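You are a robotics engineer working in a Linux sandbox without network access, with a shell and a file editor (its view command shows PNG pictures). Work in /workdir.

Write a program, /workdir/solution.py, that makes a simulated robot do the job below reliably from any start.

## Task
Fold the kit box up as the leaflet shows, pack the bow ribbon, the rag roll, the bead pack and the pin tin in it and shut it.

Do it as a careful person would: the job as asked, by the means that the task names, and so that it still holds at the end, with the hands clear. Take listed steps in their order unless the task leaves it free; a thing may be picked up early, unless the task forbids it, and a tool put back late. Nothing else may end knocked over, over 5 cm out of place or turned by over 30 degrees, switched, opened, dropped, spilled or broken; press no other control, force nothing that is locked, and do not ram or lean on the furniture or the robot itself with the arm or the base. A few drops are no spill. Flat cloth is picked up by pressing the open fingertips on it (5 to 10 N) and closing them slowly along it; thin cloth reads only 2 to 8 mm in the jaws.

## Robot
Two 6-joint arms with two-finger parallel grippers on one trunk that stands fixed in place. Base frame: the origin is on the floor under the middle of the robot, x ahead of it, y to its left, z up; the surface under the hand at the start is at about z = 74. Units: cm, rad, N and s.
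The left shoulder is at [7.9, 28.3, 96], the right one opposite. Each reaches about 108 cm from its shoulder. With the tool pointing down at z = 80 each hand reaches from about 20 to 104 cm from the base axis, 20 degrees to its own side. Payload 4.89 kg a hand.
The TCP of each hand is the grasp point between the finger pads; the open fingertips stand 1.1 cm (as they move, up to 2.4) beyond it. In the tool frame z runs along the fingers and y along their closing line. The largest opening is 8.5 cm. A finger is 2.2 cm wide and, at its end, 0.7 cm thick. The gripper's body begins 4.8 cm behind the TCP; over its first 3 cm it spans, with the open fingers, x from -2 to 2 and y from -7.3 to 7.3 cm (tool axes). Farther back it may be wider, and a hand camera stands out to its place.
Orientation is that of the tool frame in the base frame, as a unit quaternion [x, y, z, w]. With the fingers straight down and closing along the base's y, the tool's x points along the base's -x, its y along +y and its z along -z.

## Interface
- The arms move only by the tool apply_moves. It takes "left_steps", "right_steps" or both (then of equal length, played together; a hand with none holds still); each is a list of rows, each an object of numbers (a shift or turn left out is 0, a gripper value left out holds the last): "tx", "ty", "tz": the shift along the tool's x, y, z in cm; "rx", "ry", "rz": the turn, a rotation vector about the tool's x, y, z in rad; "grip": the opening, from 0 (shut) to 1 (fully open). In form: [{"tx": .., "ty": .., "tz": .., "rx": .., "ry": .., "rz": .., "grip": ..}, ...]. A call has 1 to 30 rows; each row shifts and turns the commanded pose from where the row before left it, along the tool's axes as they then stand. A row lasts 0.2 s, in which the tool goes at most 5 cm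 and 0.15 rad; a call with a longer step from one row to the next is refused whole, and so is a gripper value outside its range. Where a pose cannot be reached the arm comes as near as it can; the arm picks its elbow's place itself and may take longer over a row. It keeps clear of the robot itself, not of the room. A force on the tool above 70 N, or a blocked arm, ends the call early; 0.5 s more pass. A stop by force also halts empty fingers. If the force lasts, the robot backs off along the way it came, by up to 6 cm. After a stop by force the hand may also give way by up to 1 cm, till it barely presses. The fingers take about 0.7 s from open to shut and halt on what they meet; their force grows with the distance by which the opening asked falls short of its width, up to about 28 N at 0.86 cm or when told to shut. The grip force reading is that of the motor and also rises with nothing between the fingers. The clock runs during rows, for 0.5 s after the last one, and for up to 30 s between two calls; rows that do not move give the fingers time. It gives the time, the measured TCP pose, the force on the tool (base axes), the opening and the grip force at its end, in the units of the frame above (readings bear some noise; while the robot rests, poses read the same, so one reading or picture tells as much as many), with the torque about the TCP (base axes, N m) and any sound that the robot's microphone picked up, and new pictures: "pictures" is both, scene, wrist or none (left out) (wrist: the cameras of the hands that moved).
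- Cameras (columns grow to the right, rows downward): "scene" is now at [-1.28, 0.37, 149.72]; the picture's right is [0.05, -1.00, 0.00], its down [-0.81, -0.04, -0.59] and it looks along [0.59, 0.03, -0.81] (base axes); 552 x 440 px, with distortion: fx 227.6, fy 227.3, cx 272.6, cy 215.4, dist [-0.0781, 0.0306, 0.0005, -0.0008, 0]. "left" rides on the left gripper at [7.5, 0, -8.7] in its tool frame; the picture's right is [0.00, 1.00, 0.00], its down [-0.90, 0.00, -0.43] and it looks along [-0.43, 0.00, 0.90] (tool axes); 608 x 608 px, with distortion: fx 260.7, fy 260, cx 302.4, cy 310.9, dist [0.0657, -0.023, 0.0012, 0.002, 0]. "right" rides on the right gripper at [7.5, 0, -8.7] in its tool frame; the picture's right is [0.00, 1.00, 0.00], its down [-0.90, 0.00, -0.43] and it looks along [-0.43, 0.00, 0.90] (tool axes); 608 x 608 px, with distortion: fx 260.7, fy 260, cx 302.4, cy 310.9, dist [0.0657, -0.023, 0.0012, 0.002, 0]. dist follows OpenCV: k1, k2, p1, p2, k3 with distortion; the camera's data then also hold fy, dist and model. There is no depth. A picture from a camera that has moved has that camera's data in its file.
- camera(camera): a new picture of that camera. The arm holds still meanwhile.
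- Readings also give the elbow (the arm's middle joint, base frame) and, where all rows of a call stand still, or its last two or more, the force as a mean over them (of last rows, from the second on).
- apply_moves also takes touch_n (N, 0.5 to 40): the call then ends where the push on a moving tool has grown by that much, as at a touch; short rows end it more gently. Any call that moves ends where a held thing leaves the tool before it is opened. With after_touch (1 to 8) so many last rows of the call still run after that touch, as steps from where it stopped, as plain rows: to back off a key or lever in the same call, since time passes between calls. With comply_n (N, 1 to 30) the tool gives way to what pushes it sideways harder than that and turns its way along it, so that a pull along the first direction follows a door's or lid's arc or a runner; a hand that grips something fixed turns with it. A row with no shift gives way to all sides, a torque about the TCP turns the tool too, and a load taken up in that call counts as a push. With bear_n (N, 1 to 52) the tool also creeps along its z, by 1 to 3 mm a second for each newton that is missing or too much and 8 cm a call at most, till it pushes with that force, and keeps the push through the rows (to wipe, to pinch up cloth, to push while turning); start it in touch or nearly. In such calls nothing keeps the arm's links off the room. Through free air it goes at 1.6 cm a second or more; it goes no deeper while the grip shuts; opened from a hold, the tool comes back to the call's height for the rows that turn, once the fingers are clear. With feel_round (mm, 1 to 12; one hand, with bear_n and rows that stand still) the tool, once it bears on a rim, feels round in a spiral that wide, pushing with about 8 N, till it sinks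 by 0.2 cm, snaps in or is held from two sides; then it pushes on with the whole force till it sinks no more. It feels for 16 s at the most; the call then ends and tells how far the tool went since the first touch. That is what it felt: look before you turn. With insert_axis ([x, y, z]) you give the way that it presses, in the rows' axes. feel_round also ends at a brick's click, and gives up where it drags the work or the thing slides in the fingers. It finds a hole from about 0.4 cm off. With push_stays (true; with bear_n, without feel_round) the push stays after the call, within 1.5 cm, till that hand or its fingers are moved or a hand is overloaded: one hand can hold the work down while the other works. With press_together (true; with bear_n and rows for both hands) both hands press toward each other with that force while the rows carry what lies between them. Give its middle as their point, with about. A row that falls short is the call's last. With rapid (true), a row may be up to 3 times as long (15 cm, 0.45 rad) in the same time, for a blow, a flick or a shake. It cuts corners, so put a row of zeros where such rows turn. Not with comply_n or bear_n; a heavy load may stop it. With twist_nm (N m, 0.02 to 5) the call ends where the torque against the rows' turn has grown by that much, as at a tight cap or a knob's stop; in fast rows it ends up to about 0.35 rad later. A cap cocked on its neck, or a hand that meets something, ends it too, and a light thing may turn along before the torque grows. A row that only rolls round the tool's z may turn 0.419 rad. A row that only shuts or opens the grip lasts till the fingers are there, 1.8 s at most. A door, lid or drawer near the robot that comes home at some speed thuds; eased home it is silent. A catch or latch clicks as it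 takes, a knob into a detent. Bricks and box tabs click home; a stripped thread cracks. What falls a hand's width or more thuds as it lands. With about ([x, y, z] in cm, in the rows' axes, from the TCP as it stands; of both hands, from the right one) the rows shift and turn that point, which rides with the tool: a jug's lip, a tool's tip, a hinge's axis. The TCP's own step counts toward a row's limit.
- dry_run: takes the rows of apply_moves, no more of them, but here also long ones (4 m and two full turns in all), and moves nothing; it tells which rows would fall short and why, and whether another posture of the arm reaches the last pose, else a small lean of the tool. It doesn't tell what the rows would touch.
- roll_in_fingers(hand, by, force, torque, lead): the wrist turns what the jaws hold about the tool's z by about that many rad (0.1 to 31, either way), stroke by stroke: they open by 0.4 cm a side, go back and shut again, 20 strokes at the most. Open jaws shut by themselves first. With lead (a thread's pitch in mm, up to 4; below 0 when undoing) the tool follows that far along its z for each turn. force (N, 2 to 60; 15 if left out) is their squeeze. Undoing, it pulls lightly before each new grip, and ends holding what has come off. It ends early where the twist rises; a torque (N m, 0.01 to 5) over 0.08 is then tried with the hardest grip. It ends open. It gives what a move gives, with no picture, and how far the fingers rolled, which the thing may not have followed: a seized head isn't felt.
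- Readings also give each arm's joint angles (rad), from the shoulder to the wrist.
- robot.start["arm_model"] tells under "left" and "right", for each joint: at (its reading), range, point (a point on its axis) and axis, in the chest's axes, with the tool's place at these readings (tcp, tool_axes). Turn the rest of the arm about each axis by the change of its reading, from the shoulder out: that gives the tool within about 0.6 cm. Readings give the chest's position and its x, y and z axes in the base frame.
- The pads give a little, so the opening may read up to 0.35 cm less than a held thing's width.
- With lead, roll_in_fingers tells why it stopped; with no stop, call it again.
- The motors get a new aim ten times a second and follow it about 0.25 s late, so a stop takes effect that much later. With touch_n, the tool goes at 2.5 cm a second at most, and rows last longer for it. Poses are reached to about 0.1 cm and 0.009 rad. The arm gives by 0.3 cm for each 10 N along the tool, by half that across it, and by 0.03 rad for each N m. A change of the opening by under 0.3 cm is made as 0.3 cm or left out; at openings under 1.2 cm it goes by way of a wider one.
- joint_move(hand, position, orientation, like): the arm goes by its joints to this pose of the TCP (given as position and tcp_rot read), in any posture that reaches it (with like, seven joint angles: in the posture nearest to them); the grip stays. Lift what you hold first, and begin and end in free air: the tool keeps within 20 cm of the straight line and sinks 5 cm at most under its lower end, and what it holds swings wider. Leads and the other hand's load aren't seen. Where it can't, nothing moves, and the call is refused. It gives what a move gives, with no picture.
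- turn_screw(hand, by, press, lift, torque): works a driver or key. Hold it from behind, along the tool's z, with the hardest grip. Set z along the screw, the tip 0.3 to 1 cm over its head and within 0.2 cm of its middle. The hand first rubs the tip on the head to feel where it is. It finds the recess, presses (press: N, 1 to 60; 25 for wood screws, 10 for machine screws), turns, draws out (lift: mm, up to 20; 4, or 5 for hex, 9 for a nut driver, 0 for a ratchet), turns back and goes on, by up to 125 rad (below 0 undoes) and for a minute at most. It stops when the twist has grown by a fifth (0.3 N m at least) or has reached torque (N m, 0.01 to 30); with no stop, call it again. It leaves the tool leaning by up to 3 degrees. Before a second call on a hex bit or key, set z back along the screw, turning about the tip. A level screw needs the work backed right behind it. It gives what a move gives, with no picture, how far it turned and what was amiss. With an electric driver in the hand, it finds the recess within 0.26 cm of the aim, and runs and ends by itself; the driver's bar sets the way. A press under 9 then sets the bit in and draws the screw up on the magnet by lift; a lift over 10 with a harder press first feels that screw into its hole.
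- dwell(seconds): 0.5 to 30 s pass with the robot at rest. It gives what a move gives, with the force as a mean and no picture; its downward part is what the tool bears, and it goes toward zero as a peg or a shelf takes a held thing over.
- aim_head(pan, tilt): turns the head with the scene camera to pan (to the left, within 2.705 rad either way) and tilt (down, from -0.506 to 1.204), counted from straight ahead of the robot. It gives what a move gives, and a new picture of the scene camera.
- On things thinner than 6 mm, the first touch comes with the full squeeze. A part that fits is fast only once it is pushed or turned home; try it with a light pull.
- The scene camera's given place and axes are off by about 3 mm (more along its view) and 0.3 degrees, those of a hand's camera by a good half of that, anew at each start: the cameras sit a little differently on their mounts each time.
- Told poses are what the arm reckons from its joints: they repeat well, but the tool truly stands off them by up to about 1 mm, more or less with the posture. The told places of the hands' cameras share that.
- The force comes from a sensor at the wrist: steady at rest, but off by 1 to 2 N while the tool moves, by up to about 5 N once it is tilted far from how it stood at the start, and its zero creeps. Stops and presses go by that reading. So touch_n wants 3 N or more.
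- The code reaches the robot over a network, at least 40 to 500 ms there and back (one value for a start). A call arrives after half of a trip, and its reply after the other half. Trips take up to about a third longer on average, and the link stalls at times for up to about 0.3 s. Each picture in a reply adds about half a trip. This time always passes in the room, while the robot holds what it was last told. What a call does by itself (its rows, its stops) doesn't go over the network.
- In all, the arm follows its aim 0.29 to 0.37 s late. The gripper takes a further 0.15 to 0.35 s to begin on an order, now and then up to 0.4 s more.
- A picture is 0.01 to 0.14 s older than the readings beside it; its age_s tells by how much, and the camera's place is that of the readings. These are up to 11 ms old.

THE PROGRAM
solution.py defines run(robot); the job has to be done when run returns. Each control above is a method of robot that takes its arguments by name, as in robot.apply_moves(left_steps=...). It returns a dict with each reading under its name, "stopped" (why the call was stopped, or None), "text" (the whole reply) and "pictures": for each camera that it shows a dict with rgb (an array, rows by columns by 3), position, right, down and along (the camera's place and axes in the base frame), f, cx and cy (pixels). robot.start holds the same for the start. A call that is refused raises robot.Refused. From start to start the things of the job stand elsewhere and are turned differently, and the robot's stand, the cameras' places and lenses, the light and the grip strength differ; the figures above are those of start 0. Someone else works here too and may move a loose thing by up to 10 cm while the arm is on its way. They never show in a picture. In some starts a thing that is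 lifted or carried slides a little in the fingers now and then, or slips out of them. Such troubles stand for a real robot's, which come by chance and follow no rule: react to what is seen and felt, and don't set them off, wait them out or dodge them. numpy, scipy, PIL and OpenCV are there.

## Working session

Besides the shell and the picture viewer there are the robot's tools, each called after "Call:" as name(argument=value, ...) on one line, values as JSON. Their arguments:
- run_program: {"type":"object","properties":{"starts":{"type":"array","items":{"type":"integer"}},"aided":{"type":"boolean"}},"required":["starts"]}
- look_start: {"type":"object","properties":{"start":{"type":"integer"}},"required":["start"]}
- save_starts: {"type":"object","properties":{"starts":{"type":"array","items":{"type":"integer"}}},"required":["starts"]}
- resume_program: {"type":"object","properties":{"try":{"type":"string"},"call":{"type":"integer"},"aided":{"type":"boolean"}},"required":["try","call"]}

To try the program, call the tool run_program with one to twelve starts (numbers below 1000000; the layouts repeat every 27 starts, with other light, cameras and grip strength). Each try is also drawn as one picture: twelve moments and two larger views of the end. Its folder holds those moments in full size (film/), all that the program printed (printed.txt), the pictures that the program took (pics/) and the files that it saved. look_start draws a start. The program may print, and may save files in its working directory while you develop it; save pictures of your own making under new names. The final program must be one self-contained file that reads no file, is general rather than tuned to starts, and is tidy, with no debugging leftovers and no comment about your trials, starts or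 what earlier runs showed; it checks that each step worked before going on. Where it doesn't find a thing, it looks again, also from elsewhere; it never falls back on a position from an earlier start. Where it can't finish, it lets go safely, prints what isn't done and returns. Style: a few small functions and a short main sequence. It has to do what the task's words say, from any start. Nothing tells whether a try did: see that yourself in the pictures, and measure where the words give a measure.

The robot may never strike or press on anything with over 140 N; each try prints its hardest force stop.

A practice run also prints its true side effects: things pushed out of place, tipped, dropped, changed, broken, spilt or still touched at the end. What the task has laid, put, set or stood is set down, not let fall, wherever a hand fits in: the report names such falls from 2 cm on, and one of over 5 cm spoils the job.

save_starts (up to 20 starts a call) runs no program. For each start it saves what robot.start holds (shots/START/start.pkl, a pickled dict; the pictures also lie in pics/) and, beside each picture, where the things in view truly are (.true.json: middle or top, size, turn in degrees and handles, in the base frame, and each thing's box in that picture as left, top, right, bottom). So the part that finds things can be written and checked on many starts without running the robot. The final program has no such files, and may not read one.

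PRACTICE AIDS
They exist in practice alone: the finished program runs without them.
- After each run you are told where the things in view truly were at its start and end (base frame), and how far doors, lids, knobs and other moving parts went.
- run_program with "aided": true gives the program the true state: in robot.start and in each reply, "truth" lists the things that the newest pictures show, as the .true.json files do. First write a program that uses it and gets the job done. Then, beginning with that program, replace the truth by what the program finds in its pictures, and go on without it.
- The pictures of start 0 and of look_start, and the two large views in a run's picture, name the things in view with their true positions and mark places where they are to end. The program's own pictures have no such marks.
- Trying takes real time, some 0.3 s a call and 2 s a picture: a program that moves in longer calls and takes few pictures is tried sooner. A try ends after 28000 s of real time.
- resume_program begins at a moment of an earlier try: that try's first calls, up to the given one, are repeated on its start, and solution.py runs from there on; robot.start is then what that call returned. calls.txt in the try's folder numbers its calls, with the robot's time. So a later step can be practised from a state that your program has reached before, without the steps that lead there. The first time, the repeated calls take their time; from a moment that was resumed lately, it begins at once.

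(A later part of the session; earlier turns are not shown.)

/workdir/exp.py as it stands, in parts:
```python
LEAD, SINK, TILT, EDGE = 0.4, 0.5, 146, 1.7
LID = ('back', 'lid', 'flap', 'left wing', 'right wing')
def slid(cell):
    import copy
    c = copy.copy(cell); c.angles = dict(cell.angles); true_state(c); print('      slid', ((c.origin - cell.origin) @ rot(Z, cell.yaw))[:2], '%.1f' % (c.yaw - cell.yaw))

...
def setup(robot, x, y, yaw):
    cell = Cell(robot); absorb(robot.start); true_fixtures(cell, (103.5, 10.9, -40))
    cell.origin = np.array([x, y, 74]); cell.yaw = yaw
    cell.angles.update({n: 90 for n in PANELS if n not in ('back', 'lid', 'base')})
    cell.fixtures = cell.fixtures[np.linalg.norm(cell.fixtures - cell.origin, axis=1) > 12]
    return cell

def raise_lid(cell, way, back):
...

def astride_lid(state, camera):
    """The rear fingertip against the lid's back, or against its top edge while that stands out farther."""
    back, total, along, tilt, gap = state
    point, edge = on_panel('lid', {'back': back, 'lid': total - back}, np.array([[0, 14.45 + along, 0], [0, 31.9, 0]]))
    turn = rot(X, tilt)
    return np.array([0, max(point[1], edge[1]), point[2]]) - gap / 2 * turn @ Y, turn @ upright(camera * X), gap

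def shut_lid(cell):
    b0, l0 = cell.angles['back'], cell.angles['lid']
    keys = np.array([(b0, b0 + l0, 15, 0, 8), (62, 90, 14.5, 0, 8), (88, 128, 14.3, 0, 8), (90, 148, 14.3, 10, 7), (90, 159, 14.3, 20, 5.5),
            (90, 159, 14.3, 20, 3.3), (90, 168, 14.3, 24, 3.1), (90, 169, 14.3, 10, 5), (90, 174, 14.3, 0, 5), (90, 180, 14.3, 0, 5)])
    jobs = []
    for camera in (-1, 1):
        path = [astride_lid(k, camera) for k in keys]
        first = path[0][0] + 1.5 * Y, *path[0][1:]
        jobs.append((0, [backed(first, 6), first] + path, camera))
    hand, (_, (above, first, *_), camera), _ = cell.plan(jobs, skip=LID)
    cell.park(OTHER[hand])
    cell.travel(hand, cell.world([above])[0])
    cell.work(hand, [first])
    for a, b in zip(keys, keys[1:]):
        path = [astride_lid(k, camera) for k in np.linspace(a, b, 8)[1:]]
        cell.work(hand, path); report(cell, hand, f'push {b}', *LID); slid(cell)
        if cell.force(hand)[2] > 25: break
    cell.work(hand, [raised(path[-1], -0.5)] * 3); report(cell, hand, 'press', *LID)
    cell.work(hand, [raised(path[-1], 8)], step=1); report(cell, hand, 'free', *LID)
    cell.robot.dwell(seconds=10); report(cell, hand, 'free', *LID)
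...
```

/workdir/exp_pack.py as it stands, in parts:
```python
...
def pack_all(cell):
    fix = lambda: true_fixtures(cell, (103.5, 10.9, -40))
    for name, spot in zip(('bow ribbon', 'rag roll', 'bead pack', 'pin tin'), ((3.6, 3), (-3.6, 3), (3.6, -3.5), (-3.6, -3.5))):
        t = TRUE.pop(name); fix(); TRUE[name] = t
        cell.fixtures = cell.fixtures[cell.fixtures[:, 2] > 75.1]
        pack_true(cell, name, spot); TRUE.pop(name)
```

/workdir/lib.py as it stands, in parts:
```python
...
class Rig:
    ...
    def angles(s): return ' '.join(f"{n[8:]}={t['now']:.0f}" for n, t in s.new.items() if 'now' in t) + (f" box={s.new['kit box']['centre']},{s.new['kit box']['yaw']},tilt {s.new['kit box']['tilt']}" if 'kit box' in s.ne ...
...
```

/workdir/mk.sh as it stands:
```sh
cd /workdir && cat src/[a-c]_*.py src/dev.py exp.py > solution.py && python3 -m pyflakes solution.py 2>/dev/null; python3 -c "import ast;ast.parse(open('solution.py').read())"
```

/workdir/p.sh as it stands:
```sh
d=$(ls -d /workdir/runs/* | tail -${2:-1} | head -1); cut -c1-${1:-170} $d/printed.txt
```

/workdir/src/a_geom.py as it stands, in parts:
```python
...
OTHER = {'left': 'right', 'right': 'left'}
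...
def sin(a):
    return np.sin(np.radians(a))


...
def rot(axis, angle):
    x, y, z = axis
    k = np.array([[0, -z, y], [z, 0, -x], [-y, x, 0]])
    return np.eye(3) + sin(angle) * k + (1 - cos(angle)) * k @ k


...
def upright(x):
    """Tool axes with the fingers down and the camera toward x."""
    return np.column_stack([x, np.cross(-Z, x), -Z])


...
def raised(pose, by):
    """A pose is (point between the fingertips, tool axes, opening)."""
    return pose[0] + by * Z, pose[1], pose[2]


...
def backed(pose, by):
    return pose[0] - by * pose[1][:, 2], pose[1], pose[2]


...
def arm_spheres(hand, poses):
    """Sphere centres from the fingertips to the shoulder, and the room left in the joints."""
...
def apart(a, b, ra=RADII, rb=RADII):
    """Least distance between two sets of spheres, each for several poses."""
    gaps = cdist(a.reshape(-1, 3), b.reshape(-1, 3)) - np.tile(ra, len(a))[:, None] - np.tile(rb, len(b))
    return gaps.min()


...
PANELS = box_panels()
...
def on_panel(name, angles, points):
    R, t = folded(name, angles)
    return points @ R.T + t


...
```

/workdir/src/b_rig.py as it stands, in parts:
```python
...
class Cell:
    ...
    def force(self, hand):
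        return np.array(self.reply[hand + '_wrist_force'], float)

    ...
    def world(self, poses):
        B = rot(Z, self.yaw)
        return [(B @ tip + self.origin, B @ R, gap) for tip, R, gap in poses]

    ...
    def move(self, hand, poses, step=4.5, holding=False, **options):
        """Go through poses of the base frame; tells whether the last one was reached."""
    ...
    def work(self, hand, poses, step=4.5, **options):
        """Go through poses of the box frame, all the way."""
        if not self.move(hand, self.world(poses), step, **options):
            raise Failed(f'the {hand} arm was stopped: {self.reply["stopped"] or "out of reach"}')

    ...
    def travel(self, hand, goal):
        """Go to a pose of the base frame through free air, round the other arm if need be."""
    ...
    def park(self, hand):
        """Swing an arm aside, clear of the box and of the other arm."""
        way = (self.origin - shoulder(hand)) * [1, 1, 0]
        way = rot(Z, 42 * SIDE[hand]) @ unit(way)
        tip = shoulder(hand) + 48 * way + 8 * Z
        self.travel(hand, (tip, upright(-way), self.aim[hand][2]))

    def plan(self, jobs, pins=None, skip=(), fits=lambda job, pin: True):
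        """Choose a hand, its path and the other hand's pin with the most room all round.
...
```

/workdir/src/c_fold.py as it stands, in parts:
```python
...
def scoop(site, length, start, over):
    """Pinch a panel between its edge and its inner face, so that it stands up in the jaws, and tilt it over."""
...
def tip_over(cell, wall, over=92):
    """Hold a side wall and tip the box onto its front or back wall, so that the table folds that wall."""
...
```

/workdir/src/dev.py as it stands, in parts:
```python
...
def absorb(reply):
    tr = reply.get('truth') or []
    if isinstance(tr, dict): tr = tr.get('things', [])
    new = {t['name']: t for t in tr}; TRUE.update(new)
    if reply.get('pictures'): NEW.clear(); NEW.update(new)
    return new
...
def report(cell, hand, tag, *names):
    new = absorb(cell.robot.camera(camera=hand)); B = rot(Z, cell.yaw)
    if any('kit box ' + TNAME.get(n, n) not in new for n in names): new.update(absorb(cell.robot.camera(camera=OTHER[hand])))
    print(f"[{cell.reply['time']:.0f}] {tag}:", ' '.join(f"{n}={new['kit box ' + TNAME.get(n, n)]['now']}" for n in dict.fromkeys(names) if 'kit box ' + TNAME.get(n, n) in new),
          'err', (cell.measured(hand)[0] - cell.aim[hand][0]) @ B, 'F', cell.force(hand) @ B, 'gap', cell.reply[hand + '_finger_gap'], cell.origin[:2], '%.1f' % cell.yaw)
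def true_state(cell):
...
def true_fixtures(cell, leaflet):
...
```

Call:
resume_program(try="070_start14", call=329, aided=true)

```text
start 14: the program ran to its end; ended at 1084 s after 34 calls; force stops 0; side effects: none; picture: runs/071_start14/film.png
truly, at the start (base frame, cm): kit box middle [69.3, -9.6, 74.1], turned -134.0 degrees; bow ribbon middle [44.9, 9.8, 76.1], turned -54.0 degrees; kit box inside top [69.4, -9.7, 74.3], turned -134.0 degrees; rag roll middle [51.8, 14.8, 76.2], turned -54.0 degrees; bead pack middle [58.5, 19.6, 76.1], turned -54.0 degrees; pin tin middle [65.2, 24.4, 76.0], turned -54.0 degrees; kit box right front ear middle [52.0, -10.7, 74.1], turned to -0.0 degrees (shut 90.0, open 0.0); kit box right side middle [60.4, -18.8, 74.1], turned to -0.0 degrees (shut 90.0, open 0.0); kit box front wall middle [60.8, -1.4, 74.1], turned to -0.0 degrees (shut 90.0, open 0.0); kit box wall top middle [58.6, 0.7, 74.1], turned to -0.0 degrees (shut 90.0, open 0.0); kit box right back ear middle [68.9, -26.9, 74.1], turned to 0.0 degrees (shut 90.0, open 0.0); goods board middle [55.1, 17.1, 74.4], turned -54.0 degrees; kit box inner wall middle [56.5, 2.7, 74.1], turned to -0.0 degrees (shut 90.0, open 0.0); kit box back wall middle [77.8, -17.8, 74.1], turned to -0.0 degrees (shut 90.0, open 0.0); kit box left front ear middle [69.7, 7.8, 74.1], turned to -0.0 degrees (shut 90.0, open 0.0); kit box left side middle [78.2, -0.3, 74.1], turned to 0.0 degrees (shut 90.0, open 0.0)
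truly, at the end (base frame, cm): kit box middle [65.4, -6.4, 74.1], turned -133.0 degrees; bow ribbon middle [65.1, -11.2, 75.5], turned 137.0 degrees; kit box inside top [65.5, -6.5, 74.3], turned -133.0 degrees; rag roll middle [69.9, -5.9, 75.6], turned -44.0 degrees; bead pack middle [60.3, -6.7, 75.5], turned 136.0 degrees; pin tin middle [65.0, -1.4, 75.4], turned -43.0 degrees; kit box lid flap middle [69.6, -10.3, 94.2], turned to 92.2 degrees (shut 90.0, open 0.0); kit box wall top middle [58.9, -0.3, 79.5], turned to 87.8 degrees (shut 90.0, open 0.0); kit box lid middle [72.8, -13.3, 86.6], turned to 55.4 degrees (shut 90.0, open 0.0); kit box right lid wing middle [64.7, -19.0, 86.3], turned to 90.6 degrees (shut 90.0, open 0.0); kit box left lid wing middle [77.9, -4.9, 86.3], turned to 91.3 degrees (shut 90.0, open 0.0); kit box inner wall middle [59.2, -0.6, 76.9], turned to 91.4 degrees (shut 90.0, open 0.0); kit box front wall middle [58.7, -0.1, 76.8], turned to 89.5 degrees (shut 90.0, open 0.0); kit box right side middle [58.4, -13.8, 76.8], turned to 89.7 degrees (shut 90.0, open 0.0); kit box left side middle [72.3, 1.1, 76.8], turned to 89.6 degrees (shut 90.0, open 0.0); kit box right back ear middle [66.9, -17.7, 76.8], turned to 89.1 degrees (shut 90.0, open 0.0)
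truly, parts that move: kit box right front ear turns from 90 (shut) to 0 (open) degrees: -0 at the start, -0 to 89.6 on the way, 89.6 at the end; kit box right side turns from 90 (shut) to 0 (open) degrees: -0 at the start, -0 to 89.9 on the way, 89.7 at the end; kit box front wall turns from 90 (shut) to 0 (open) degrees: -0 at the start, -0 to 89.5 on the way, 89.5 at the end; kit box wall top turns from 90 (shut) to 0 (open) degrees: -0 at the start, -0 to 88 on the way, 87.8 at the end; kit box right back ear turns from 90 (shut) to 0 (open) degrees: 0 at the start, 0 to 91.8 on the way, 89.1 at the end; kit box inner wall turns from 90 (shut) to 0 (open) degrees: -0 at the start, -0 to 91.4 on the way, 91.4 at the end; kit box back wall turns from 90 (shut) to 0 (open) degrees: -0 at the start, -0 to 90.5 on the way, 84.2 at the end; kit box left front ear turns from 90 (shut) to 0 (open) degrees: -0 at the start, -0 to -0 on the way, -0 at the end
[988] press: lid=91.4 flap=92.3 left wing=91.4 right wing=90.7 err [-0.02 -0.02  0.04] F [-0.56  0.3   1.1 ] gap 5.13 [65.4 -6.5] -133.3
[991] press: lid=91.9 flap=92.3 left wing=91.4 right wing=90.7 err [-0.03  0.03  0.28] F [0.58 0.55 5.6 ] gap 5.13 [65.4 -6.5] -133.3
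[994] press: lid=91.7 flap=92.5 left wing=91.4 right wing=90.7 err [-0.03  0.12  0.58] F [ 2.05  2.49 11.7 ] gap 5.28 [65.4 -6.5] -133.3
[994] held: lid=91.7 flap=91.5 left wing=91.3 right wing=90.7 err [-0.03  0.12  0.58] F [ 2.05  2.49 11.7 ] gap 5.28 [65.4 -6.5] -133.3
[994] held: lid=91.7 flap=90.6 left wing=91.3 right wing=90.6 err [-0.03  0.12  0.58] F [ 2.05  2.49 11.7 ] gap 5.28 [65.4 -6.5] -133.3
[1062] up 0: lid=90.6 flap=90.6 left wing=91.3 right wing=90.6 err [-0.01 -0.05  0.05] F [-0.5  -0.06 -0.2 ] gap 5.13 [65.4 -6.5] -133.3
[1065] up 1: lid=88.2 flap=90.7 left wing=91.3 right wing=90.6 err [-0.01 -0.04 -0.01] F [-0.55  0.58 -0.3 ] gap 5.13 [65.4 -6.5] -133.3
[1068] up 2: lid=84.9 flap=91.8 left wing=91.3 right wing=90.6 err [ 0.01 -0.07  0.05] F [-0.63  0.23 -0.1 ] gap 5.08 [65.4 -6.5] -133.3
[1072] up 4: back=86.2 lid=78.0 flap=92.2 left wing=91.3 right wing=90.6 err [ 0.02 -0.07  0.09] F [-0.41  0.58 -0.1 ] gap 5.13 [65.4 -6.5] -133.3
[1075] up 8: back=84.2 lid=66.8 flap=92.2 left wing=91.3 right wing=90.6 err [-0.01 -0.01  0.06] F [-0.77  0.38 -0.5 ] gap 5.08 [65.4 -6.5] -133.3
[1079] up 16: lid=55.4 flap=92.2 left wing=91.3 right wing=90.6 err [-0.03 -0.03  0.05] F [-0.27  0.29 -1.1 ] gap 5.08 [65.4 -6.5] -133.3
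[1083] up 22: lid=55.4 flap=92.2 left wing=91.3 right wing=90.6 err [-0.03 -0.04  0.04] F [-0.76  0.52 -0.8 ] gap 5.08 [65.4 -6.5] -133.3
```

```bash
cd /workdir; sed -n '/^def run/,$p' runs/063*/solution.py; sed -n '/^def run/,$p' runs/065*/solution.py; cut -c1-170 runs/063*/printed.txt | head -30
```

```text
def run(robot):
    cell = Cell(robot); absorb(robot.start)
    cell.origin = np.array([68.41, -9.53, 74]); cell.yaw = -132.5
    cell.angles.update({n: 90 for n in PANELS if n not in ('back', 'lid', 'flap', 'base')})
    cell.park('left'); cell.park('right'); absorb(robot.camera(camera='scene')); true_state(cell)
    fix = lambda: true_fixtures(cell, (103.5, 10.9, -40))
    fix()
    grip = np.array([0, -8.82, 2.5]), upright(X), 0.0
    cell.travel('right', cell.world([raised(gaping(grip, 4), 8)])[0])
    to = (grip[0] - 5 * Y, *grip[1:])
    cell.work('right', [gaping(grip, 4)] + [grip] * 5 + [to] + [gaping(to, 4)] * 4 + [raised(gaping(to, 4), 12)], step=2)
    cell.park('right'); absorb(robot.camera(camera='scene')); true_state(cell)
    fold_up(cell, 'flap', 4.5, 172, (0,))
    cell.park('right'); cell.park('left'); absorb(robot.camera(camera='scene')); true_state(cell)
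    for name, spot in zip(('bow ribbon', 'rag roll', 'bead pack', 'pin tin'), ((3.6, 4), (3.6, -3), (-3.6, 4), (-3.6, -3))):
        t = TRUE.pop(name); fix(); TRUE[name] = t
        cell.fixtures = cell.fixtures[cell.fixtures[:, 2] > 75.1]
        pack_true(cell, name, spot); TRUE.pop(name)
    cell.park('right'); cell.park('left'); absorb(robot.camera(camera='scene')); true_state(cell); print(cell.origin, cell.yaw, cell.angles)
def run(robot):
    cell = setup(robot, 65.42, -6.72, -132.1)
    cell.park('right'); cell.park('left'); absorb(robot.camera(camera='scene')); true_fixtures(cell, (103.5, 10.9, -40))
    tip_over(cell, 'back')
    cell.park('right'); cell.park('left'); absorb(robot.camera(camera='scene')); true_state(cell); print(cell.origin, cell.yaw, cell.angles)
    pack_all(cell)
    cell.park('right'); cell.park('left'); absorb(robot.camera(camera='scene')); true_state(cell); print(cell.origin, cell.yaw, cell.angles)
   few truths 1
   few truths 1
   plan right room 0.2
      joints [ 0.16  0.87  7.02 11.14] things [9.84 3.98 4.27 1.05] [ 1 13 13 13] table [10.58  3.58  3.52  1.1 ]
[706] stroke: flap=0.0 err [-0.11 -0.06  0.09] F [0.07 0.07 2.1 ] gap 6.95 [68.41 -9.53] -132.5
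[710]      rest: flap=0.0 err [-0.12  0.    0.  ] F [-0.2   0.36 -0.9 ] gap 8.51 [68.41 -9.53] -132.5
[718] stroke: flap=34.0 err [-0.25  0.12  0.9 ] F [ 1.69  5.15 13.4 ] gap 6.93 [65.72 -7.14] -132.0
[722]      rest: flap=13.4 err [-0.11 -0.04  0.04] F [ 0.09  0.35 -0.9 ] gap 8.51 [65.72 -7.14] -132.0
[730] stroke: flap=48.4 err [-0.24  0.17  0.89] F [ 0.2   6.22 14.2 ] gap 6.51 [65.54 -6.95] -131.9
[732]      rest: flap=23.0 err [-0.17 -0.12  0.03] F [ 0.13 -0.15 -0.9 ] gap 8.51 [65.54 -6.95] -131.9
[743] scooped f 8.5: flap=83.0 err [-0.19 -0.02  0.36] F [-1.33  1.77  4.4 ] gap 0.48 [65.28 -6.59] -132.1
[747] tilted: flap=143.7 err [-0.12 -0.15  0.13] F [ 2.17 -0.46  1.8 ] gap 0.35 [65.28 -6.59] -132.1
[752]      rest: flap=77.5 err [-0.11 -0.11  0.06] F [ 0.16  0.28 -1.1 ] gap 4.0 [65.28 -6.59] -132.1
[760] toppled: flap=169.8 err [-0.15 -0.18  0.28] F [ 0.31 -0.79  2.  ] gap 0.0 [65.16 -6.47] -132.1
[764]      rest: flap=92.5 err [-0.18 -0.09  0.12] F [ 0.22  0.2  -0.9 ] gap 0.0 [65.16 -6.47] -132.1
   few truths 2
   plan left room 0.8
   plan left room 0.9
   plan left room 1.2
   plan left room 1.0
   few truths 2
[65.42 -6.72 74.  ] -132.1311944955156 {'base': 0.0, 'front': 89.5, 'top': 88.0, 'inner': 91.2, 'back': 0.0, 'lid': -0.0, 'flap': 92.5, 'left side': 89.1, 'left wing': 91
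```

```bash
cd /workdir; grep -n " 73[0-9]\.\| 72[89]" runs/063*/calls.txt; python3 - <<'E'
s=open('exp_lid1.py').read()
i=s.index('def shut_lid'); 
s=open('exp_pack.py').read()+s[:i]+'''def tuck_gap(total, tilt, flap, along):
    return (17.45 - along) * sin(flap) / sin(flap - (180 - total) - tilt)

def shut_lid(cell):
    b0, l0 = cell.angles['back'], cell.angles['lid']
    al = 13.6
    keys = np.array([(b0, b0 + l0, 15, 0, 8.5), (62, 90, 14.5, 0, 8.5), (88, 128, al, 0, 8.5), (90, 148, al, 0, 8.5), (90, 157, al, 15, 8.5), (90, 157, al, 15, tuck_gap(157, 15, 80, al)),
            (90, 157, al, 18, tuck_gap(157, 18, 92, al)), (90, 157, al, 20, tuck_gap(157, 20, 106, al)), (90, 168, al, 24, tuck_gap(168, 24, 106, al)), (90, 169, al, 10, 5.5), (90, 174, al, 0, 5.5), (90, 181.5, al, 0, 5.5)])
    jobs = []
    for camera in (-1, 1):
        path = [astride_lid(k, camera) for k in keys]
        first = path[0][0] + 0.5 * Y, *path[0][1:]
        jobs.append((0, [backed(first, 6), first] + path, camera))
    hand, (_, (above, first, *_), camera), _ = cell.plan(jobs, skip=LID)
    cell.park(OTHER[hand])
    cell.travel(hand, cell.world([above])[0])
    cell.work(hand, [first])
    for a, b in zip(keys, keys[1:]):
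        path = [astride_lid(k, camera) for k in np.linspace(a, b, 8)[1:]]
        cell.work(hand, path); report(cell, hand, f'push {b}', *LID); slid(cell)
        if cell.force(hand)[2] > 25: break
    cell.robot.dwell(seconds=30); report(cell, hand, 'held', *LID)
    cell.work(hand, [raised(path[-1], 2)], step=0.2); report(cell, hand, 'free', *LID)
    cell.work(hand, [raised(path[-1], 18)], step=1); report(cell, hand, 'free', *LID)
    for i in range(3): cell.robot.dwell(seconds=30); report(cell, hand, 'free', *LID)
def look(cell):
    cell.park('right'); cell.park('left'); absorb(cell.robot.camera(camera='scene')); true_state(cell); true_fixtures(cell, (103.5, 10.9, -40))
def run(robot):
    global TILT
    cell = setup(robot, 65.28, -6.59, -132.1)
    cell.angles.update(flap=23)
    hand = 'right'
    site = PANELS['flap'][1], Y, upright(np.sign((rot(Z, -cell.yaw) @ cell.aim[hand][1])[0, 0]) * X)
    print(rot(Z, -cell.yaw) @ cell.aim[hand][1])
    site = PANELS['flap'][1], Y, rot(Z, -cell.yaw) @ cell.aim[hand][1]
    (first, *poses), tilts = scoop(site, 4.5, 23, 132)
    cell.work(hand, [raised(first, 5), raised(first, 1.0), first], step=2)
    cell.move(hand, cell.world(poses)); cell.move(hand, cell.world(tilts)); report(cell, hand, 'tilted', 'flap')
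    cell.move(hand, cell.world(tilts[::-2] + [tilts[0]] + [tilts[0][:2] + (6.0,)] * 3 + [raised(tilts[0], 5)[:2] + (6.0,)])); report(cell, hand, 'rest', 'flap')
    look(cell)
    tip_over(cell, 'back')
    look(cell)
    pack_all(cell)
    look(cell)
    raise_lid(cell, np.linspace((34.1, -1), (40, 56), 15), np.linspace((40, 56), (42, 25), 8))
    shut_lid(cell)
    absorb(robot.camera(camera='scene'))
'''
open('exp.py','w').write(s)
E
sh mk.sh
```

```text
228:228 729.6 s apply_moves
229:229 730.0 s camera
230:230 732.5 s apply_moves
231:231 732.9 s camera
232:232 735.3 s apply_moves
```

Call:
resume_program(try="063_start14", call=231, aided=true)

```text
start 14: the program ran to its end; ended at 1124 s after 117 calls; force stops 0; side effects: none; picture: runs/072_start14/film.png
truly, at the start (base frame, cm): kit box middle [69.3, -9.6, 74.1], turned -134.0 degrees; bow ribbon middle [44.9, 9.8, 76.1], turned -54.0 degrees; kit box inside top [69.4, -9.7, 74.3], turned -134.0 degrees; rag roll middle [51.8, 14.8, 76.2], turned -54.0 degrees; bead pack middle [58.5, 19.6, 76.1], turned -54.0 degrees; pin tin middle [65.2, 24.4, 76.0], turned -54.0 degrees; kit box right front ear middle [52.0, -10.7, 74.1], turned to -0.0 degrees (shut 90.0, open 0.0); kit box right side middle [60.4, -18.8, 74.1], turned to -0.0 degrees (shut 90.0, open 0.0); kit box front wall middle [60.8, -1.4, 74.1], turned to -0.0 degrees (shut 90.0, open 0.0); kit box wall top middle [58.6, 0.7, 74.1], turned to -0.0 degrees (shut 90.0, open 0.0); kit box right back ear middle [68.9, -26.9, 74.1], turned to 0.0 degrees (shut 90.0, open 0.0); goods board middle [55.1, 17.1, 74.4], turned -54.0 degrees; kit box inner wall middle [56.5, 2.7, 74.1], turned to -0.0 degrees (shut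 90.0, open 0.0); kit box back wall middle [77.8, -17.8, 74.1], turned to -0.0 degrees (shut 90.0, open 0.0); kit box left front ear middle [69.7, 7.8, 74.1], turned to -0.0 degrees (shut 90.0, open 0.0); kit box left side middle [78.2, -0.3, 74.1], turned to 0.0 degrees (shut 90.0, open 0.0)
truly, at the end (base frame, cm): kit box middle [65.8, -6.6, 74.1], turned -135.0 degrees; bow ribbon middle [65.4, -11.5, 75.5], turned 135.0 degrees; kit box inside top [65.9, -6.7, 74.3], turned -135.0 degrees; rag roll middle [70.5, -6.4, 75.6], turned -45.0 degrees; bead pack middle [60.6, -6.7, 75.5], turned 135.0 degrees; pin tin middle [65.5, -1.5, 75.4], turned -45.0 degrees; kit box lid flap middle [70.8, -11.5, 96.6], turned to 31.8 degrees (shut 90.0, open 0.0); kit box wall top middle [59.5, -0.4, 79.5], turned to 87.9 degrees (shut 90.0, open 0.0); kit box lid middle [73.3, -14.0, 86.6], turned to 53.2 degrees (shut 90.0, open 0.0); kit box inner wall middle [59.8, -0.7, 76.9], turned to 91.3 degrees (shut 90.0, open 0.0); kit box front wall middle [59.3, -0.2, 76.8], turned to 89.5 degrees (shut 90.0, open 0.0); kit box right lid wing middle [65.0, -19.5, 86.5], turned to 90.2 degrees (shut 90.0, open 0.0); kit box left lid wing middle [78.6, -5.7, 86.5], turned to 91.1 degrees (shut 90.0, open 0.0); kit box right side middle [58.7, -13.9, 76.8], turned to 89.2 degrees (shut 90.0, open 0.0); kit box left side middle [73.0, 0.6, 76.8], turned to 89.2 degrees (shut 90.0, open 0.0); kit box right back ear middle [67.1, -18.0, 76.8], turned to 88.4 degrees (shut 90.0, open 0.0)
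truly, parts that move: kit box right front ear turns from 90 (shut) to 0 (open) degrees: -0 at the start, -0 to 89.6 on the way, 89.6 at the end; kit box right side turns from 90 (shut) to 0 (open) degrees: -0 at the start, -0 to 89.2 on the way, 89.2 at the end; kit box front wall turns from 90 (shut) to 0 (open) degrees: -0 at the start, -0 to 89.5 on the way, 89.5 at the end; kit box wall top turns from 90 (shut) to 0 (open) degrees: -0 at the start, -0 to 89.2 on the way, 87.9 at the end; kit box right back ear turns from 90 (shut) to 0 (open) degrees: 0 at the start, 0 to 91.9 on the way, 88.4 at the end; kit box inner wall turns from 90 (shut) to 0 (open) degrees: -0 at the start, -0 to 91.3 on the way, 91.3 at the end; kit box back wall turns from 90 (shut) to 0 (open) degrees: -0 at the start, -0.1 to 90.5 on the way, 88.5 at the end; kit box left front ear turns from 90 (shut) to 0 (open) degrees: -0 at the start, -0 to -0 on the way, -0 at the end
.5 lid=66.0 flap=68.1 left wing=91.4 right wing=90.7 err [ 0.06 -0.06 -0.05] F [-0.2   0.92  1.1 ] gap 8.51 [65.47 -6.32] -134.4
      slid [ 0.04 -0.23] -0.2
[954] push [ 90.   157.    13.6   15.     5.67]: lid=68.6 flap=78.7 left wing=91.4 right wing=90.7 err [ 0.09 -0.07 -0.08] F [-0.29 -0.56  0.5 ] gap 5.72 [65.47 -6.32] -134.4
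      slid [ 0.04 -0.23] -0.2
[958] push [ 90.   157.    13.6   18.     4.95]: lid=71.9 flap=85.1 left wing=91.4 right wing=90.7 err [ 0.07 -0.02 -0.05] F [-0.22 -1.06  0.7 ] gap 4.93 [65.47 -6.32] -134.4
      slid [0.06 0.05] -0.4
[963] push [ 90.   157.    13.6   20.     4.15]: lid=72.8 flap=90.6 left wing=91.4 right wing=90.7 err [ 0.08 -0.03 -0.09] F [ 0.34 -0.92  0.5 ] gap 4.0 [65.47 -6.32] -134.4
      slid [0.06 0.47] -0.2
[968] push [ 90.   168.    13.6   24.     3.94]: lid=78.9 flap=83.5 left wing=91.3 right wing=90.6 err [0.06 0.05 0.66] F [ 3.49  2.44 14.3 ] gap 4.25 [65.47 -6.32] -134.4
      slid [0.06 0.59] -0.3
[972] push [ 90.  169.   13.6  10.    5.5]: lid=79.1 flap=81.6 left wing=91.2 right wing=90.4 err [0.01 0.16 0.9 ] F [ 2.07  2.45 20.1 ] gap 5.39 [65.47 -6.32] -134.4
      slid [0.02 0.58] -0.0
[976] push [ 90.  174.   13.6   0.    5.5]: lid=83.8 flap=56.0 left wing=91.1 right wing=90.3 err [ 0.08 -0.04  0.01] F [-1.07 -0.48  1.9 ] gap 5.52 [65.47 -6.32] -134.4
      slid [0.03 0.41] -0.1
[981] push [ 90.  181.5  13.6   0.    5.5]: lid=88.1 flap=9.0 left wing=91.1 right wing=90.3 err [0.08 0.23 0.56] F [ 2.21  2.31 12.9 ] gap 5.63 [65.47 -6.32] -134.4
      slid [0.01 0.4 ] -0.1
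[981] held: lid=88.1 flap=8.7 left wing=91.1 right wing=90.2 err [0.08 0.23 0.56] F [ 2.21  2.31 12.9 ] gap 5.63 [65.47 -6.32] -134.4
   ! right stopped in row 4 (right hand): the held thing left the tool; the commanded pose is now the measured one
[1019] free: lid=84.7 flap=28.5 left wing=91.1 right wing=90.2 err [-0.02  0.01 -0.11] F [-0.35  0.5  -0.2 ] gap 5.39 [65.47 -6.32] -134.4
[1025] free: lid=53.2 flap=31.8 left wing=91.1 right wing=90.2 err [-0.01  0.08 -0.1 ] F [-0.42  0.15 -0.9 ] gap 5.39 [65.47 -6.32] -134.4
[1025] free: lid=53.2 flap=31.8 left wing=91.1 right wing=90.2 err [-0.01  0.08 -0.1 ] F [-0.42  0.15 -0.9 ] gap 5.39 [65.47 -6.32] -134.4
[1025] free: lid=53.2 flap=31.8 left wing=91.1 right wing=90.2 err [-0.01  0.08 -0.1 ] F [-0.42  0.15 -0.9 ] gap 5.39 [65.47 -6.32] -134.4
[1025] free: lid=53.2 flap=31.8 left wing=91.1 right wing=90.2 err [-0.01  0.08 -0.1 ] F [-0.42  0.15 -0.9 ] gap 5.39 [65.47 -6.32] -134.4
```

```bash
cd /workdir; sh p.sh 190 | head -40
```

```text
[[-0.98 -0.01  0.21]
 [-0.02  1.   -0.03]
 [-0.21 -0.04 -0.98]]
[746] tilted: flap=128.2 err [-0.11  0.02  0.06] F [0.88 0.52 0.5 ] gap 0.33 [65.28 -6.59] -132.1
[750] rest: flap=68.5 err [-0.03  0.05  0.  ] F [ 0.23  0.34 -0.7 ] gap 6.05 [65.28 -6.59] -132.1
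   few truths 2
   plan right room 0.4
      joints [28.58 28.32 30.68 29.03 23.46 17.16 10.59] things [6.51 0.62 6.48 9.12 7.33 4.81 0.43] [13 13 13  0  4  4 15] table [11.32  5.39  7.05  7.86  7.72  6.67  4.8 ]
('right side', -1, 35, 5.0)
[772] tipped 18: back=15.6 err [-0.09  0.02 -0.04] F [-0.67 -0.74  2.5 ] gap 0.33 [65.28 -6.59] -132.1
[775] tipped 37: back=32.4 err [-0.11  0.04 -0.06] F [-1.11 -1.01  2.7 ] gap 0.29 [65.28 -6.59] -132.1
[778] tipped 55: back=51.5 err [-0.08 -0.03 -0.08] F [-0.49  0.1   1.9 ] gap 0.29 [65.28 -6.59] -132.1
[780] tipped 74: back=70.5 err [-0.05 -0.05 -0.06] F [-1.12  0.34  1.9 ] gap 0.29 [65.28 -6.59] -132.1
[783] tipped 92: back=89.4 err [ 0.05 -0.03 -0.03] F [-0.58  2.58  4.4 ] gap 0.29 [65.28 -6.59] -132.1
[814]    rest: back=34.0 err [ 0.17 -0.1  -0.18] F [ 0.3   0.27 -0.6 ] gap 2.99 [65.28 -6.59] -132.1
   few truths 2
   plan left room 0.9
   plan left room 0.9
   plan left room 1.2
   plan left room 1.0
   few truths 2
   plan right room 3.9
(1, 1, 30, 21)
[918] up [35.79 15.29]: back=39.0 lid=11.8 flap=68.2 left wing=91.4 right wing=89.7 err [ 0.12 -0.11  0.11] F [1.06 1.65 3.4 ] gap 0.29 [65.18 -6.59] -132.4
[921] up [37.89 35.64]: back=43.2 lid=28.5 flap=68.2 left wing=91.4 right wing=89.3 err [ 0.13 -0.02  0.21] F [2.31 2.66 6.4 ] gap 0.33 [65.18 -6.59] -132.4
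[924] up [40. 56.]: back=43.8 lid=50.6 flap=68.2 left wing=91.4 right wing=88.8 err [0.17 0.02 0.17] F [1.45 3.9  7.  ] gap 0.33 [65.18 -6.59] -132.4
[929] rest: back=41.8 lid=22.8 flap=68.2 left wing=91.4 right wing=90.8 err [ 0.18 -0.06 -0.23] F [ 1.3   0.51 -0.6 ] gap 3.48 [65.18 -6.59] -132.4
   plan right room 1.6
[940] push [62.  90.  14.5  0.   8.5]: back=61.9 lid=28.3 flap=68.2 left wing=91.4 right wing=90.7 err [ 0.16 -0.06 -0.09] F [-0.56  0.85 -0.2 ] gap 8.51 [65.47 -6.32] -134.4
      slid [ 0.02 -0.01] 0.1
[944] push [ 88.  128.   13.6   0.    8.5]: lid=39.1 flap=68.1 left wing=91.4 right wing=90.7 err [ 0.08 -0.06 -0.07] F [-0.41  1.56  0.  ] gap 8.51 [65.47 -6.32] -134.4
      slid [ 0.03 -2.22] 1.4
[948] push [ 90.  148.   13.6   0.    8.5]: back=90.5 lid=57.0 flap=68.1 left wing=91.4 right wing=90.7 err [ 0.07 -0.05 -0.09] F [-0.35  0.64  0.9 ] gap 8.51 [65.47 -6.32] -134.4
      slid [ 0.03 -0.16] -0.1
[951] push [ 90.  157.   13.6  15.    8.5]: back=90.5 lid=66.0 flap=68.1 left wing=91.4 right wing=90.7 err [ 0.06 -0.06 -0.05] F [-0.2   0.92  1.1 ] gap 8.51 [65.47 -6.32] -134.4
      slid [ 0.04 -0.23] -0.2
[954] push [ 90.   157.    13.6   15.     5.67]: lid=68.6 flap=78.7 left wing=91.4 right wing=90.7 err [ 0.09 -0.07 -0.08] F [-0.29 -0.56  0.5 ] gap 5.72 [65.47 -6.32] -134.4
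      slid [ 0.04 -0.23] -0.2
[958] push [ 90.   157.    13.6   18.     4.95]: lid=71.9 flap=85.1 left wing=91.4 right wing=90.7 err [ 0.07 -0.02 -0.05] F [-0.22 -1.06  0.7 ] gap 4.93 [65.47 -6.32] -134.4
      slid [0.06 0.05] -0.4
```

```bash
cd /workdir; grep " 92[0-9]\.\| 93[0-9]\." runs/072*/calls.txt; cp exp.py exp_lid2.py; python3 - <<'E'
s=open('exp_lid1.py').read()
i=s.index('def astride_lid'); 
s=s[:i]+'''def behind_lid(state):
    """Both fingertips against the lid's back, or against its top edge while that stands out farther."""
    back, total, along, lean = state
    point, edge = on_panel('lid', {'back': back, 'lid': total - back}, np.array([[0, 14.45 + along, 0], [0, 31.9, 0]]))
    turn = rot(X, -lean)
    return np.array([0, max(point[1], edge[1]), point[2]]) + 1.1 * turn @ Y, turn @ upright(Y), 7.0

def on_flap(state, camera):
    """The lower fingertip on the flap's outer face."""
    total, flap, down, tilt, gap = state
    point = on_panel('flap', {'back': 90, 'lid': total - 90, 'flap': flap}, np.array([0, 31.75 + down, 0]))
    turn = rot(X, tilt)
    return point + gap / 2 * turn @ Y, turn @ upright(camera * X), gap

def shut_lid(cell):
    b0, l0, f0 = cell.angles['back'], cell.angles['lid'], cell.angles['flap']
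    keys = np.array([(b0, b0 + l0, 15, 0), (62, 90, 14.5, 0), (88, 128, 14.3, 0), (90, 138, 12, 10), (90, 148, 7.5, 20)])
    path = [behind_lid(k) for a, b in zip(keys, keys[1:]) for k in np.linspace(a, b, 8)]
    first = path[0][0] + 1.5 * Y, *path[0][1:]
    turn = rot(X, -15)
    stop = np.array([0, 9.35, 4.3]) + 1.1 * turn @ Y, turn @ upright(Y), 7.0
    tuck = np.array([(148, f0, 3, 30, 7), (151, f0 + 6, 3, 30, 7), (151, 85, 3, 30, 7), (151, 104, 3, 30, 7), (160, 104, 3, 30, 7), (168.5, 104, 3, 30, 7)])
    jobs = [(0, [backed(on_flap(tuck[0], camera), 6)] + [on_flap(k, camera) for k in tuck], camera) for camera in (1, -1)]
    pins = [(0, [path[-1], stop])]
    cell.angles.update(back=90, lid=58)
    hand, (_, (above, *_), camera), _ = cell.plan(jobs, pins, skip=LID) if 0 else ('left', jobs[0], 0)
    for j in jobs: print('apart', apart(arm_spheres('left', cell.world(j[1]))[0], arm_spheres('right', cell.world(pins[0][1]))[0]), arm_spheres('left', cell.world(j[1]))[1], arm_spheres('right', cell.world([first] + pins[0][1]))[1])
    _, (above, *_), camera = max(jobs, key=lambda j: arm_spheres('left', cell.world(j[1]))[1].min() + apart(arm_spheres('left', cell.world(j[1]))[0], arm_spheres('right', cell.world(pins[0][1]))[0]))
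    cell.angles.update(back=b0, lid=l0)
    rear = OTHER[hand]
    cell.park(hand)
    cell.travel(rear, cell.world([backed(first, 6)])[0])
    cell.work(rear, [first] + path); report(cell, rear, 'held', *LID); slid(cell)
    cell.angles.update(back=90, lid=58)
    cell.travel(hand, cell.world([above])[0])
    cell.work(hand, [on_flap(k, camera) for k in np.linspace(tuck[0], tuck[1], 4)], step=2); report(cell, hand, 'taken', *LID); slid(cell)
    cell.work(rear, [(stop[0] + [0, 1, 4], *stop[1:]), (stop[0] + Y, *stop[1:]), stop], step=2); report(cell, rear, 'stop', *LID); slid(cell)
    for a, b in zip(tuck[1:], tuck[2:]):
        path = [on_flap(k, camera) for k in np.linspace(a, b, 8)[1:]]
        cell.work(hand, path); report(cell, hand, f'tuck {b}', *LID); slid(cell)
    off = path[-1][0] + [0, -1, 1], *path[-1][1:]
    cell.work(hand, [off, backed(off, 4)], step=1); report(cell, hand, 'off', *LID)
    R = rot(X, 20) @ upright(camera * X)
    for z in (11, 9, 8, 7, 6, 5.2):
        cell.work(hand, [(np.array([0, -5, z]), R, 0.0)] * 3, step=1); report(cell, hand, f'down {z}', *LID)
    cell.work(hand, [(np.array([0, -5, 14]), R, 0.0)], step=1); report(cell, hand, 'free', *LID)
    cell.work(rear, [(stop[0] + Y, *stop[1:]), (stop[0] + [0, 3, 14], *stop[1:])], step=2)
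    for i in range(4): cell.reply = cell.robot.dwell(seconds=30); report(cell, rear, 'free', *LID)
def run(robot):
    cell = setup(robot, 65.47, -6.32, -134.4)
    cell.angles.update(back=41.8, lid=22.8, flap=68.2)
    shut_lid(cell)
    absorb(robot.camera(camera='scene'))
'''
open('exp.py','w').write(s)
E
sh mk.sh
```

```text
290 921.0 s apply_moves
291 921.5 s camera
292 923.8 s apply_moves
293 924.2 s camera
294 928.8 s apply_moves
295 929.2 s camera
296 930.7 s apply_moves
297 936.4 s apply_moves
298 937.9 s apply_moves
```

Call:
resume_program(try="072_start14", call=295, aided=true)

```text
start 14: the program ran to its end; ended at 1131 s after 57 calls; force stops 0; side effects: kit lid is still touched; kit flap is still touched; picture: runs/073_start14/film.png
truly, at the start (base frame, cm): kit box middle [69.3, -9.6, 74.1], turned -134.0 degrees; bow ribbon middle [44.9, 9.8, 76.1], turned -54.0 degrees; kit box inside top [69.4, -9.7, 74.3], turned -134.0 degrees; rag roll middle [51.8, 14.8, 76.2], turned -54.0 degrees; bead pack middle [58.5, 19.6, 76.1], turned -54.0 degrees; pin tin middle [65.2, 24.4, 76.0], turned -54.0 degrees; kit box right front ear middle [52.0, -10.7, 74.1], turned to -0.0 degrees (shut 90.0, open 0.0); kit box right side middle [60.4, -18.8, 74.1], turned to -0.0 degrees (shut 90.0, open 0.0); kit box front wall middle [60.8, -1.4, 74.1], turned to -0.0 degrees (shut 90.0, open 0.0); kit box wall top middle [58.6, 0.7, 74.1], turned to -0.0 degrees (shut 90.0, open 0.0); kit box right back ear middle [68.9, -26.9, 74.1], turned to 0.0 degrees (shut 90.0, open 0.0); goods board middle [55.1, 17.1, 74.4], turned -54.0 degrees; kit box inner wall middle [56.5, 2.7, 74.1], turned to -0.0 degrees (shut 90.0, open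 0.0); kit box back wall middle [77.8, -17.8, 74.1], turned to -0.0 degrees (shut 90.0, open 0.0); kit box left front ear middle [69.7, 7.8, 74.1], turned to -0.0 degrees (shut 90.0, open 0.0); kit box left side middle [78.2, -0.3, 74.1], turned to 0.0 degrees (shut 90.0, open 0.0)
truly, at the end (base frame, cm): kit box middle [64.2, -5.0, 74.1], turned -135.0 degrees; bow ribbon middle [63.8, -9.9, 75.5], turned 135.0 degrees; kit box inside top [64.3, -5.1, 74.3], turned -135.0 degrees; rag roll middle [68.8, -4.7, 75.6], turned -45.0 degrees; bead pack middle [59.1, -5.2, 75.5], turned 135.0 degrees; pin tin middle [64.0, 0.0, 75.4], turned -45.0 degrees; kit box lid flap middle [61.8, -2.6, 87.5], turned to 148.8 degrees (shut 90.0, open 0.0); kit box lid middle [66.2, -6.9, 84.5], turned to 61.5 degrees (shut 90.0, open 0.0); kit box wall top middle [57.9, 1.2, 79.5], turned to 87.8 degrees (shut 90.0, open 0.0); kit box right lid wing middle [58.3, -12.8, 83.0], turned to 88.6 degrees (shut 90.0, open 0.0); kit box left lid wing middle [72.0, 1.0, 83.0], turned to 88.9 degrees (shut 90.0, open 0.0); kit box inner wall middle [58.2, 1.0, 76.9], turned to 91.4 degrees (shut 90.0, open 0.0); kit box front wall middle [57.7, 1.5, 76.8], turned to 89.5 degrees (shut 90.0, open 0.0); kit box right front ear middle [52.8, -3.9, 76.8], turned to 89.6 degrees (shut 90.0, open 0.0); kit box right side middle [57.0, -12.2, 76.8], turned to 89.1 degrees (shut 90.0, open 0.0); kit box left side middle [71.4, 2.3, 76.8], turned to 89.1 degrees (shut 90.0, open 0.0)
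truly, parts that move: kit box right front ear turns from 90 (shut) to 0 (open) degrees: -0 at the start, -0 to 89.6 on the way, 89.6 at the end; kit box right side turns from 90 (shut) to 0 (open) degrees: -0 at the start, -0 to 89.1 on the way, 89.1 at the end; kit box front wall turns from 90 (shut) to 0 (open) degrees: -0 at the start, -0 to 89.5 on the way, 89.5 at the end; kit box wall top turns from 90 (shut) to 0 (open) degrees: -0 at the start, -0 to 88 on the way, 87.8 at the end; kit box right back ear turns from 90 (shut) to 0 (open) degrees: 0 at the start, 0 to 91.8 on the way, 89.2 at the end; kit box inner wall turns from 90 (shut) to 0 (open) degrees: -0 at the start, -0 to 91.4 on the way, 91.4 at the end; kit box back wall turns from 90 (shut) to 0 (open) degrees: -0 at the start, -0.1 to 90.5 on the way, 82.9 at the end; kit box left front ear turns from 90 (shut) to 0 (open) degrees: -0 at the start, -0 to -0 on the way, -0 at the end
ght wing=90.7 err [ 0.1  -0.19 -0.05] F [ 0.48 -1.49  0.2 ] gap 7.08 [65.47 -6.32] -134.4
      slid [-0.01 -0.01] -0.1
[961] tuck [151. 104.   3.  30.   7.]: back=89.5 lid=59.4 flap=98.1 left wing=91.4 right wing=90.7 err [ 0.08 -0.2  -0.05] F [-0.16 -1.98  0.9 ] gap 7.08 [65.47 -6.32] -134.4
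      slid [ 0.01 -0.  ] -0.1
[965] tuck [160. 104.   3.  30.   7.]: back=89.8 lid=67.8 flap=98.4 right wing=90.7 err [ 0.08 -0.19 -0.02] F [ 0.27 -1.28  1.1 ] gap 7.08 [65.47 -6.32] -134.4
      slid [ 0.01 -0.  ] -0.1
[969] tuck [168.5 104.    3.   30.    7. ]: back=89.7 lid=76.2 flap=99.2 right wing=90.7 err [ 0.07 -0.15 -0.02] F [ 0.13 -0.99  2.6 ] gap 7.08 [65.47 -6.32] -134.4
      slid [0.01 0.  ] -0.2
[972] off: back=86.4 lid=63.1 flap=69.0 right wing=90.7 err [ 0.09 -0.13 -0.12] F [ 0.21 -0.21 -0.5 ] gap 7.08 [65.47 -6.32] -134.4
[976] down 11: back=85.3 lid=72.5 flap=67.2 left wing=90.3 right wing=89.6 err [ 0.07 -0.49  1.13] F [  0.92 -20.66  15.9 ] gap 5.63 [65.47 -6.32] -134.4
   ! left stopped in row 4 (left hand): the held thing left the tool; the commanded pose is now the measured one
[981] down 9: back=86.3 lid=74.5 flap=132.4 right wing=89.1 err [0.06 0.03 0.41] F [ 1.53 -2.42  4.6 ] gap 2.93 [65.47 -6.32] -134.4
[984] down 8: back=86.1 lid=78.0 flap=131.0 right wing=89.1 err [-0.   -0.06  0.73] F [ 2.03 -8.65 10.5 ] gap 2.97 [65.47 -6.32] -134.4
[988] down 7: back=86.8 lid=83.9 flap=127.1 right wing=88.9 err [ 0.04 -0.15  0.74] F [  0.64 -12.95  11.6 ] gap 3.12 [65.47 -6.32] -134.4
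[990] down 6: back=87.1 lid=87.4 flap=123.7 right wing=88.8 err [ 0.03 -0.27  0.81] F [  0.95 -17.41  13.4 ] gap 3.23 [65.47 -6.32] -134.4
[994] down 5.2: back=87.1 lid=87.6 flap=121.1 right wing=88.7 err [ 0.   -0.33  0.84] F [  1.05 -20.94  13.8 ] gap 3.32 [65.47 -6.32] -134.4
[998] free: back=82.9 lid=61.6 flap=148.2 left wing=89.0 right wing=88.7 err [-0.01 -0.03  0.04] F [-0.56  0.29  0.7 ] gap 1.32 [65.47 -6.32] -134.4
[1032] free: lid=61.6 flap=148.6 left wing=88.9 right wing=88.7 err [-0.03  0.09  0.03] F [-0.77  0.5  -0.9 ] gap 7.0 [65.47 -6.32] -134.4
[1064] free: lid=61.5 flap=148.7 left wing=88.9 right wing=88.7 err [-0.03  0.09  0.03] F [-0.84  0.72 -1.1 ] gap 7.0 [65.47 -6.32] -134.4
[1097] free: lid=61.5 flap=148.7 left wing=88.9 right wing=88.7 err [-0.04  0.09  0.03] F [-0.84  0.57 -0.9 ] gap 7.0 [65.47 -6.32] -134.4
[1129] free: lid=61.5 flap=148.8 left wing=88.9 right wing=88.6 err [-0.04  0.09  0.03] F [-0.77  0.64 -0.8 ] gap 7.0 [65.47 -6.32] -134.4
```

```bash
cd /workdir; sh p.sh 170 | head -16
```

```text
apart 3.046662234394564 [30.99 31.43 31.83 31.48 30.67 31.71 31.81] [10.4  15.46 14.75]
apart 3.046662234394564 [21.71 22.05 22.03 22.08 22.17 22.1  22.07] [10.4  15.46 14.75]
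[943] held: back=90.5 lid=57.3 flap=68.0 left wing=91.4 right wing=90.7 err [-0.02 -0.    0.03] F [-1.04  1.64  0.9 ] gap 7.0 [65.47 -6.32] -134.4
      slid [0.01 0.02] -0.0
[952] taken: back=90.5 lid=59.3 flap=76.0 left wing=91.4 right wing=90.7 err [ 0.08 -0.13 -0.09] F [-0.5  -0.91  0.9 ] gap 7.08 [65.47 -6.32] -134.4
      slid [-0.   -0.01] -0.0
[955] stop: back=90.4 lid=58.6 flap=77.0 left wing=91.4 right wing=90.7 err [-0.02 -0.01 -0.07] F [-1.05  1.35 -0.2 ] gap 7.0 [65.47 -6.32] -134.4
      slid [-0.01 -0.01] -0.1
[958] tuck [151.  85.   3.  30.   7.]: back=90.2 lid=58.8 flap=84.4 left wing=91.4 right wing=90.7 err [ 0.1  -0.19 -0.05] F [ 0.48 -1.49  0.2 ] gap 7.08 [65.47 -6.32] -1
      slid [-0.01 -0.01] -0.1
[961] tuck [151. 104.   3.  30.   7.]: back=89.5 lid=59.4 flap=98.1 left wing=91.4 right wing=90.7 err [ 0.08 -0.2  -0.05] F [-0.16 -1.98  0.9 ] gap 7.08 [65.47 -6.32] -1
      slid [ 0.01 -0.  ] -0.1
[965] tuck [160. 104.   3.  30.   7.]: back=89.8 lid=67.8 flap=98.4 right wing=90.7 err [ 0.08 -0.19 -0.02] F [ 0.27 -1.28  1.1 ] gap 7.08 [65.47 -6.32] -134.4
      slid [ 0.01 -0.  ] -0.1
[969] tuck [168.5 104.    3.   30.    7. ]: back=89.7 lid=76.2 flap=99.2 right wing=90.7 err [ 0.07 -0.15 -0.02] F [ 0.13 -0.99  2.6 ] gap 7.08 [65.47 -6.32] -134.4
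      slid [0.01 0.  ] -0.2
```

```bash
cd /workdir; python3 - <<'E'
s=open('exp.py').read()
s=s.replace('''    total, flap, down, tilt, gap = state
''','''    total, flap, down, tilt, slack = state
    gap = min(down * sin(flap) / sin(180 - total + tilt) + slack, 8.5)
''')
s=s.replace("tuck = np.array([(148, f0, 3, 30, 7), (151, f0 + 6, 3, 30, 7), (151, 85, 3, 30, 7), (151, 104, 3, 30, 7), (160, 104, 3, 30, 7), (168.5, 104, 3, 30, 7)])",
"tuck = np.array([(148, f0, 3, 30, 2), (151, f0 + 6, 3, 30, 2), (151, 85, 3, 30, 2), (151, 108, 3, 30, 1), (160, 108, 3, 30, 0.4), (168.5, 108, 3, 30, 0.3)])")
i=s.index("    off = path[-1][0]"); j=s.index("    cell.work(rear, [(stop[0] + Y, *stop[1:]), (stop[0] + [0, 3")
s=s[:i]+'''    def on_lid(total, tilt, gap):
        turn = rot(X, tilt)
        return on_panel('lid', {'back': 90, 'lid': total - 90}, np.array([0, 27.8, 0])) - gap / 2 * turn @ Y, turn @ upright(camera * X), gap
    keys = np.array([(168.5, 30, path[-1][2]), (170, 15, 5.2), (175, 8, 5.5), (181.5, 8, 5.5)])
    for a, b in zip(keys, keys[1:]):
        path = [on_lid(*k) for k in np.linspace(a, b, 8)[1:]]
        cell.work(hand, path); report(cell, hand, f'down {b}', *LID)
    cell.reply = cell.robot.dwell(seconds=30)
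    cell.work(hand, [raised(path[-1], 1)], step=0.2); report(cell, hand, 'free', *LID)
    cell.work(hand, [raised(path[-1], 14)], step=1); report(cell, hand, 'free', *LID)
'''+s[j:]
open('exp.py','w').write(s)
E
sh mk.sh
```

```text
(no output)
```

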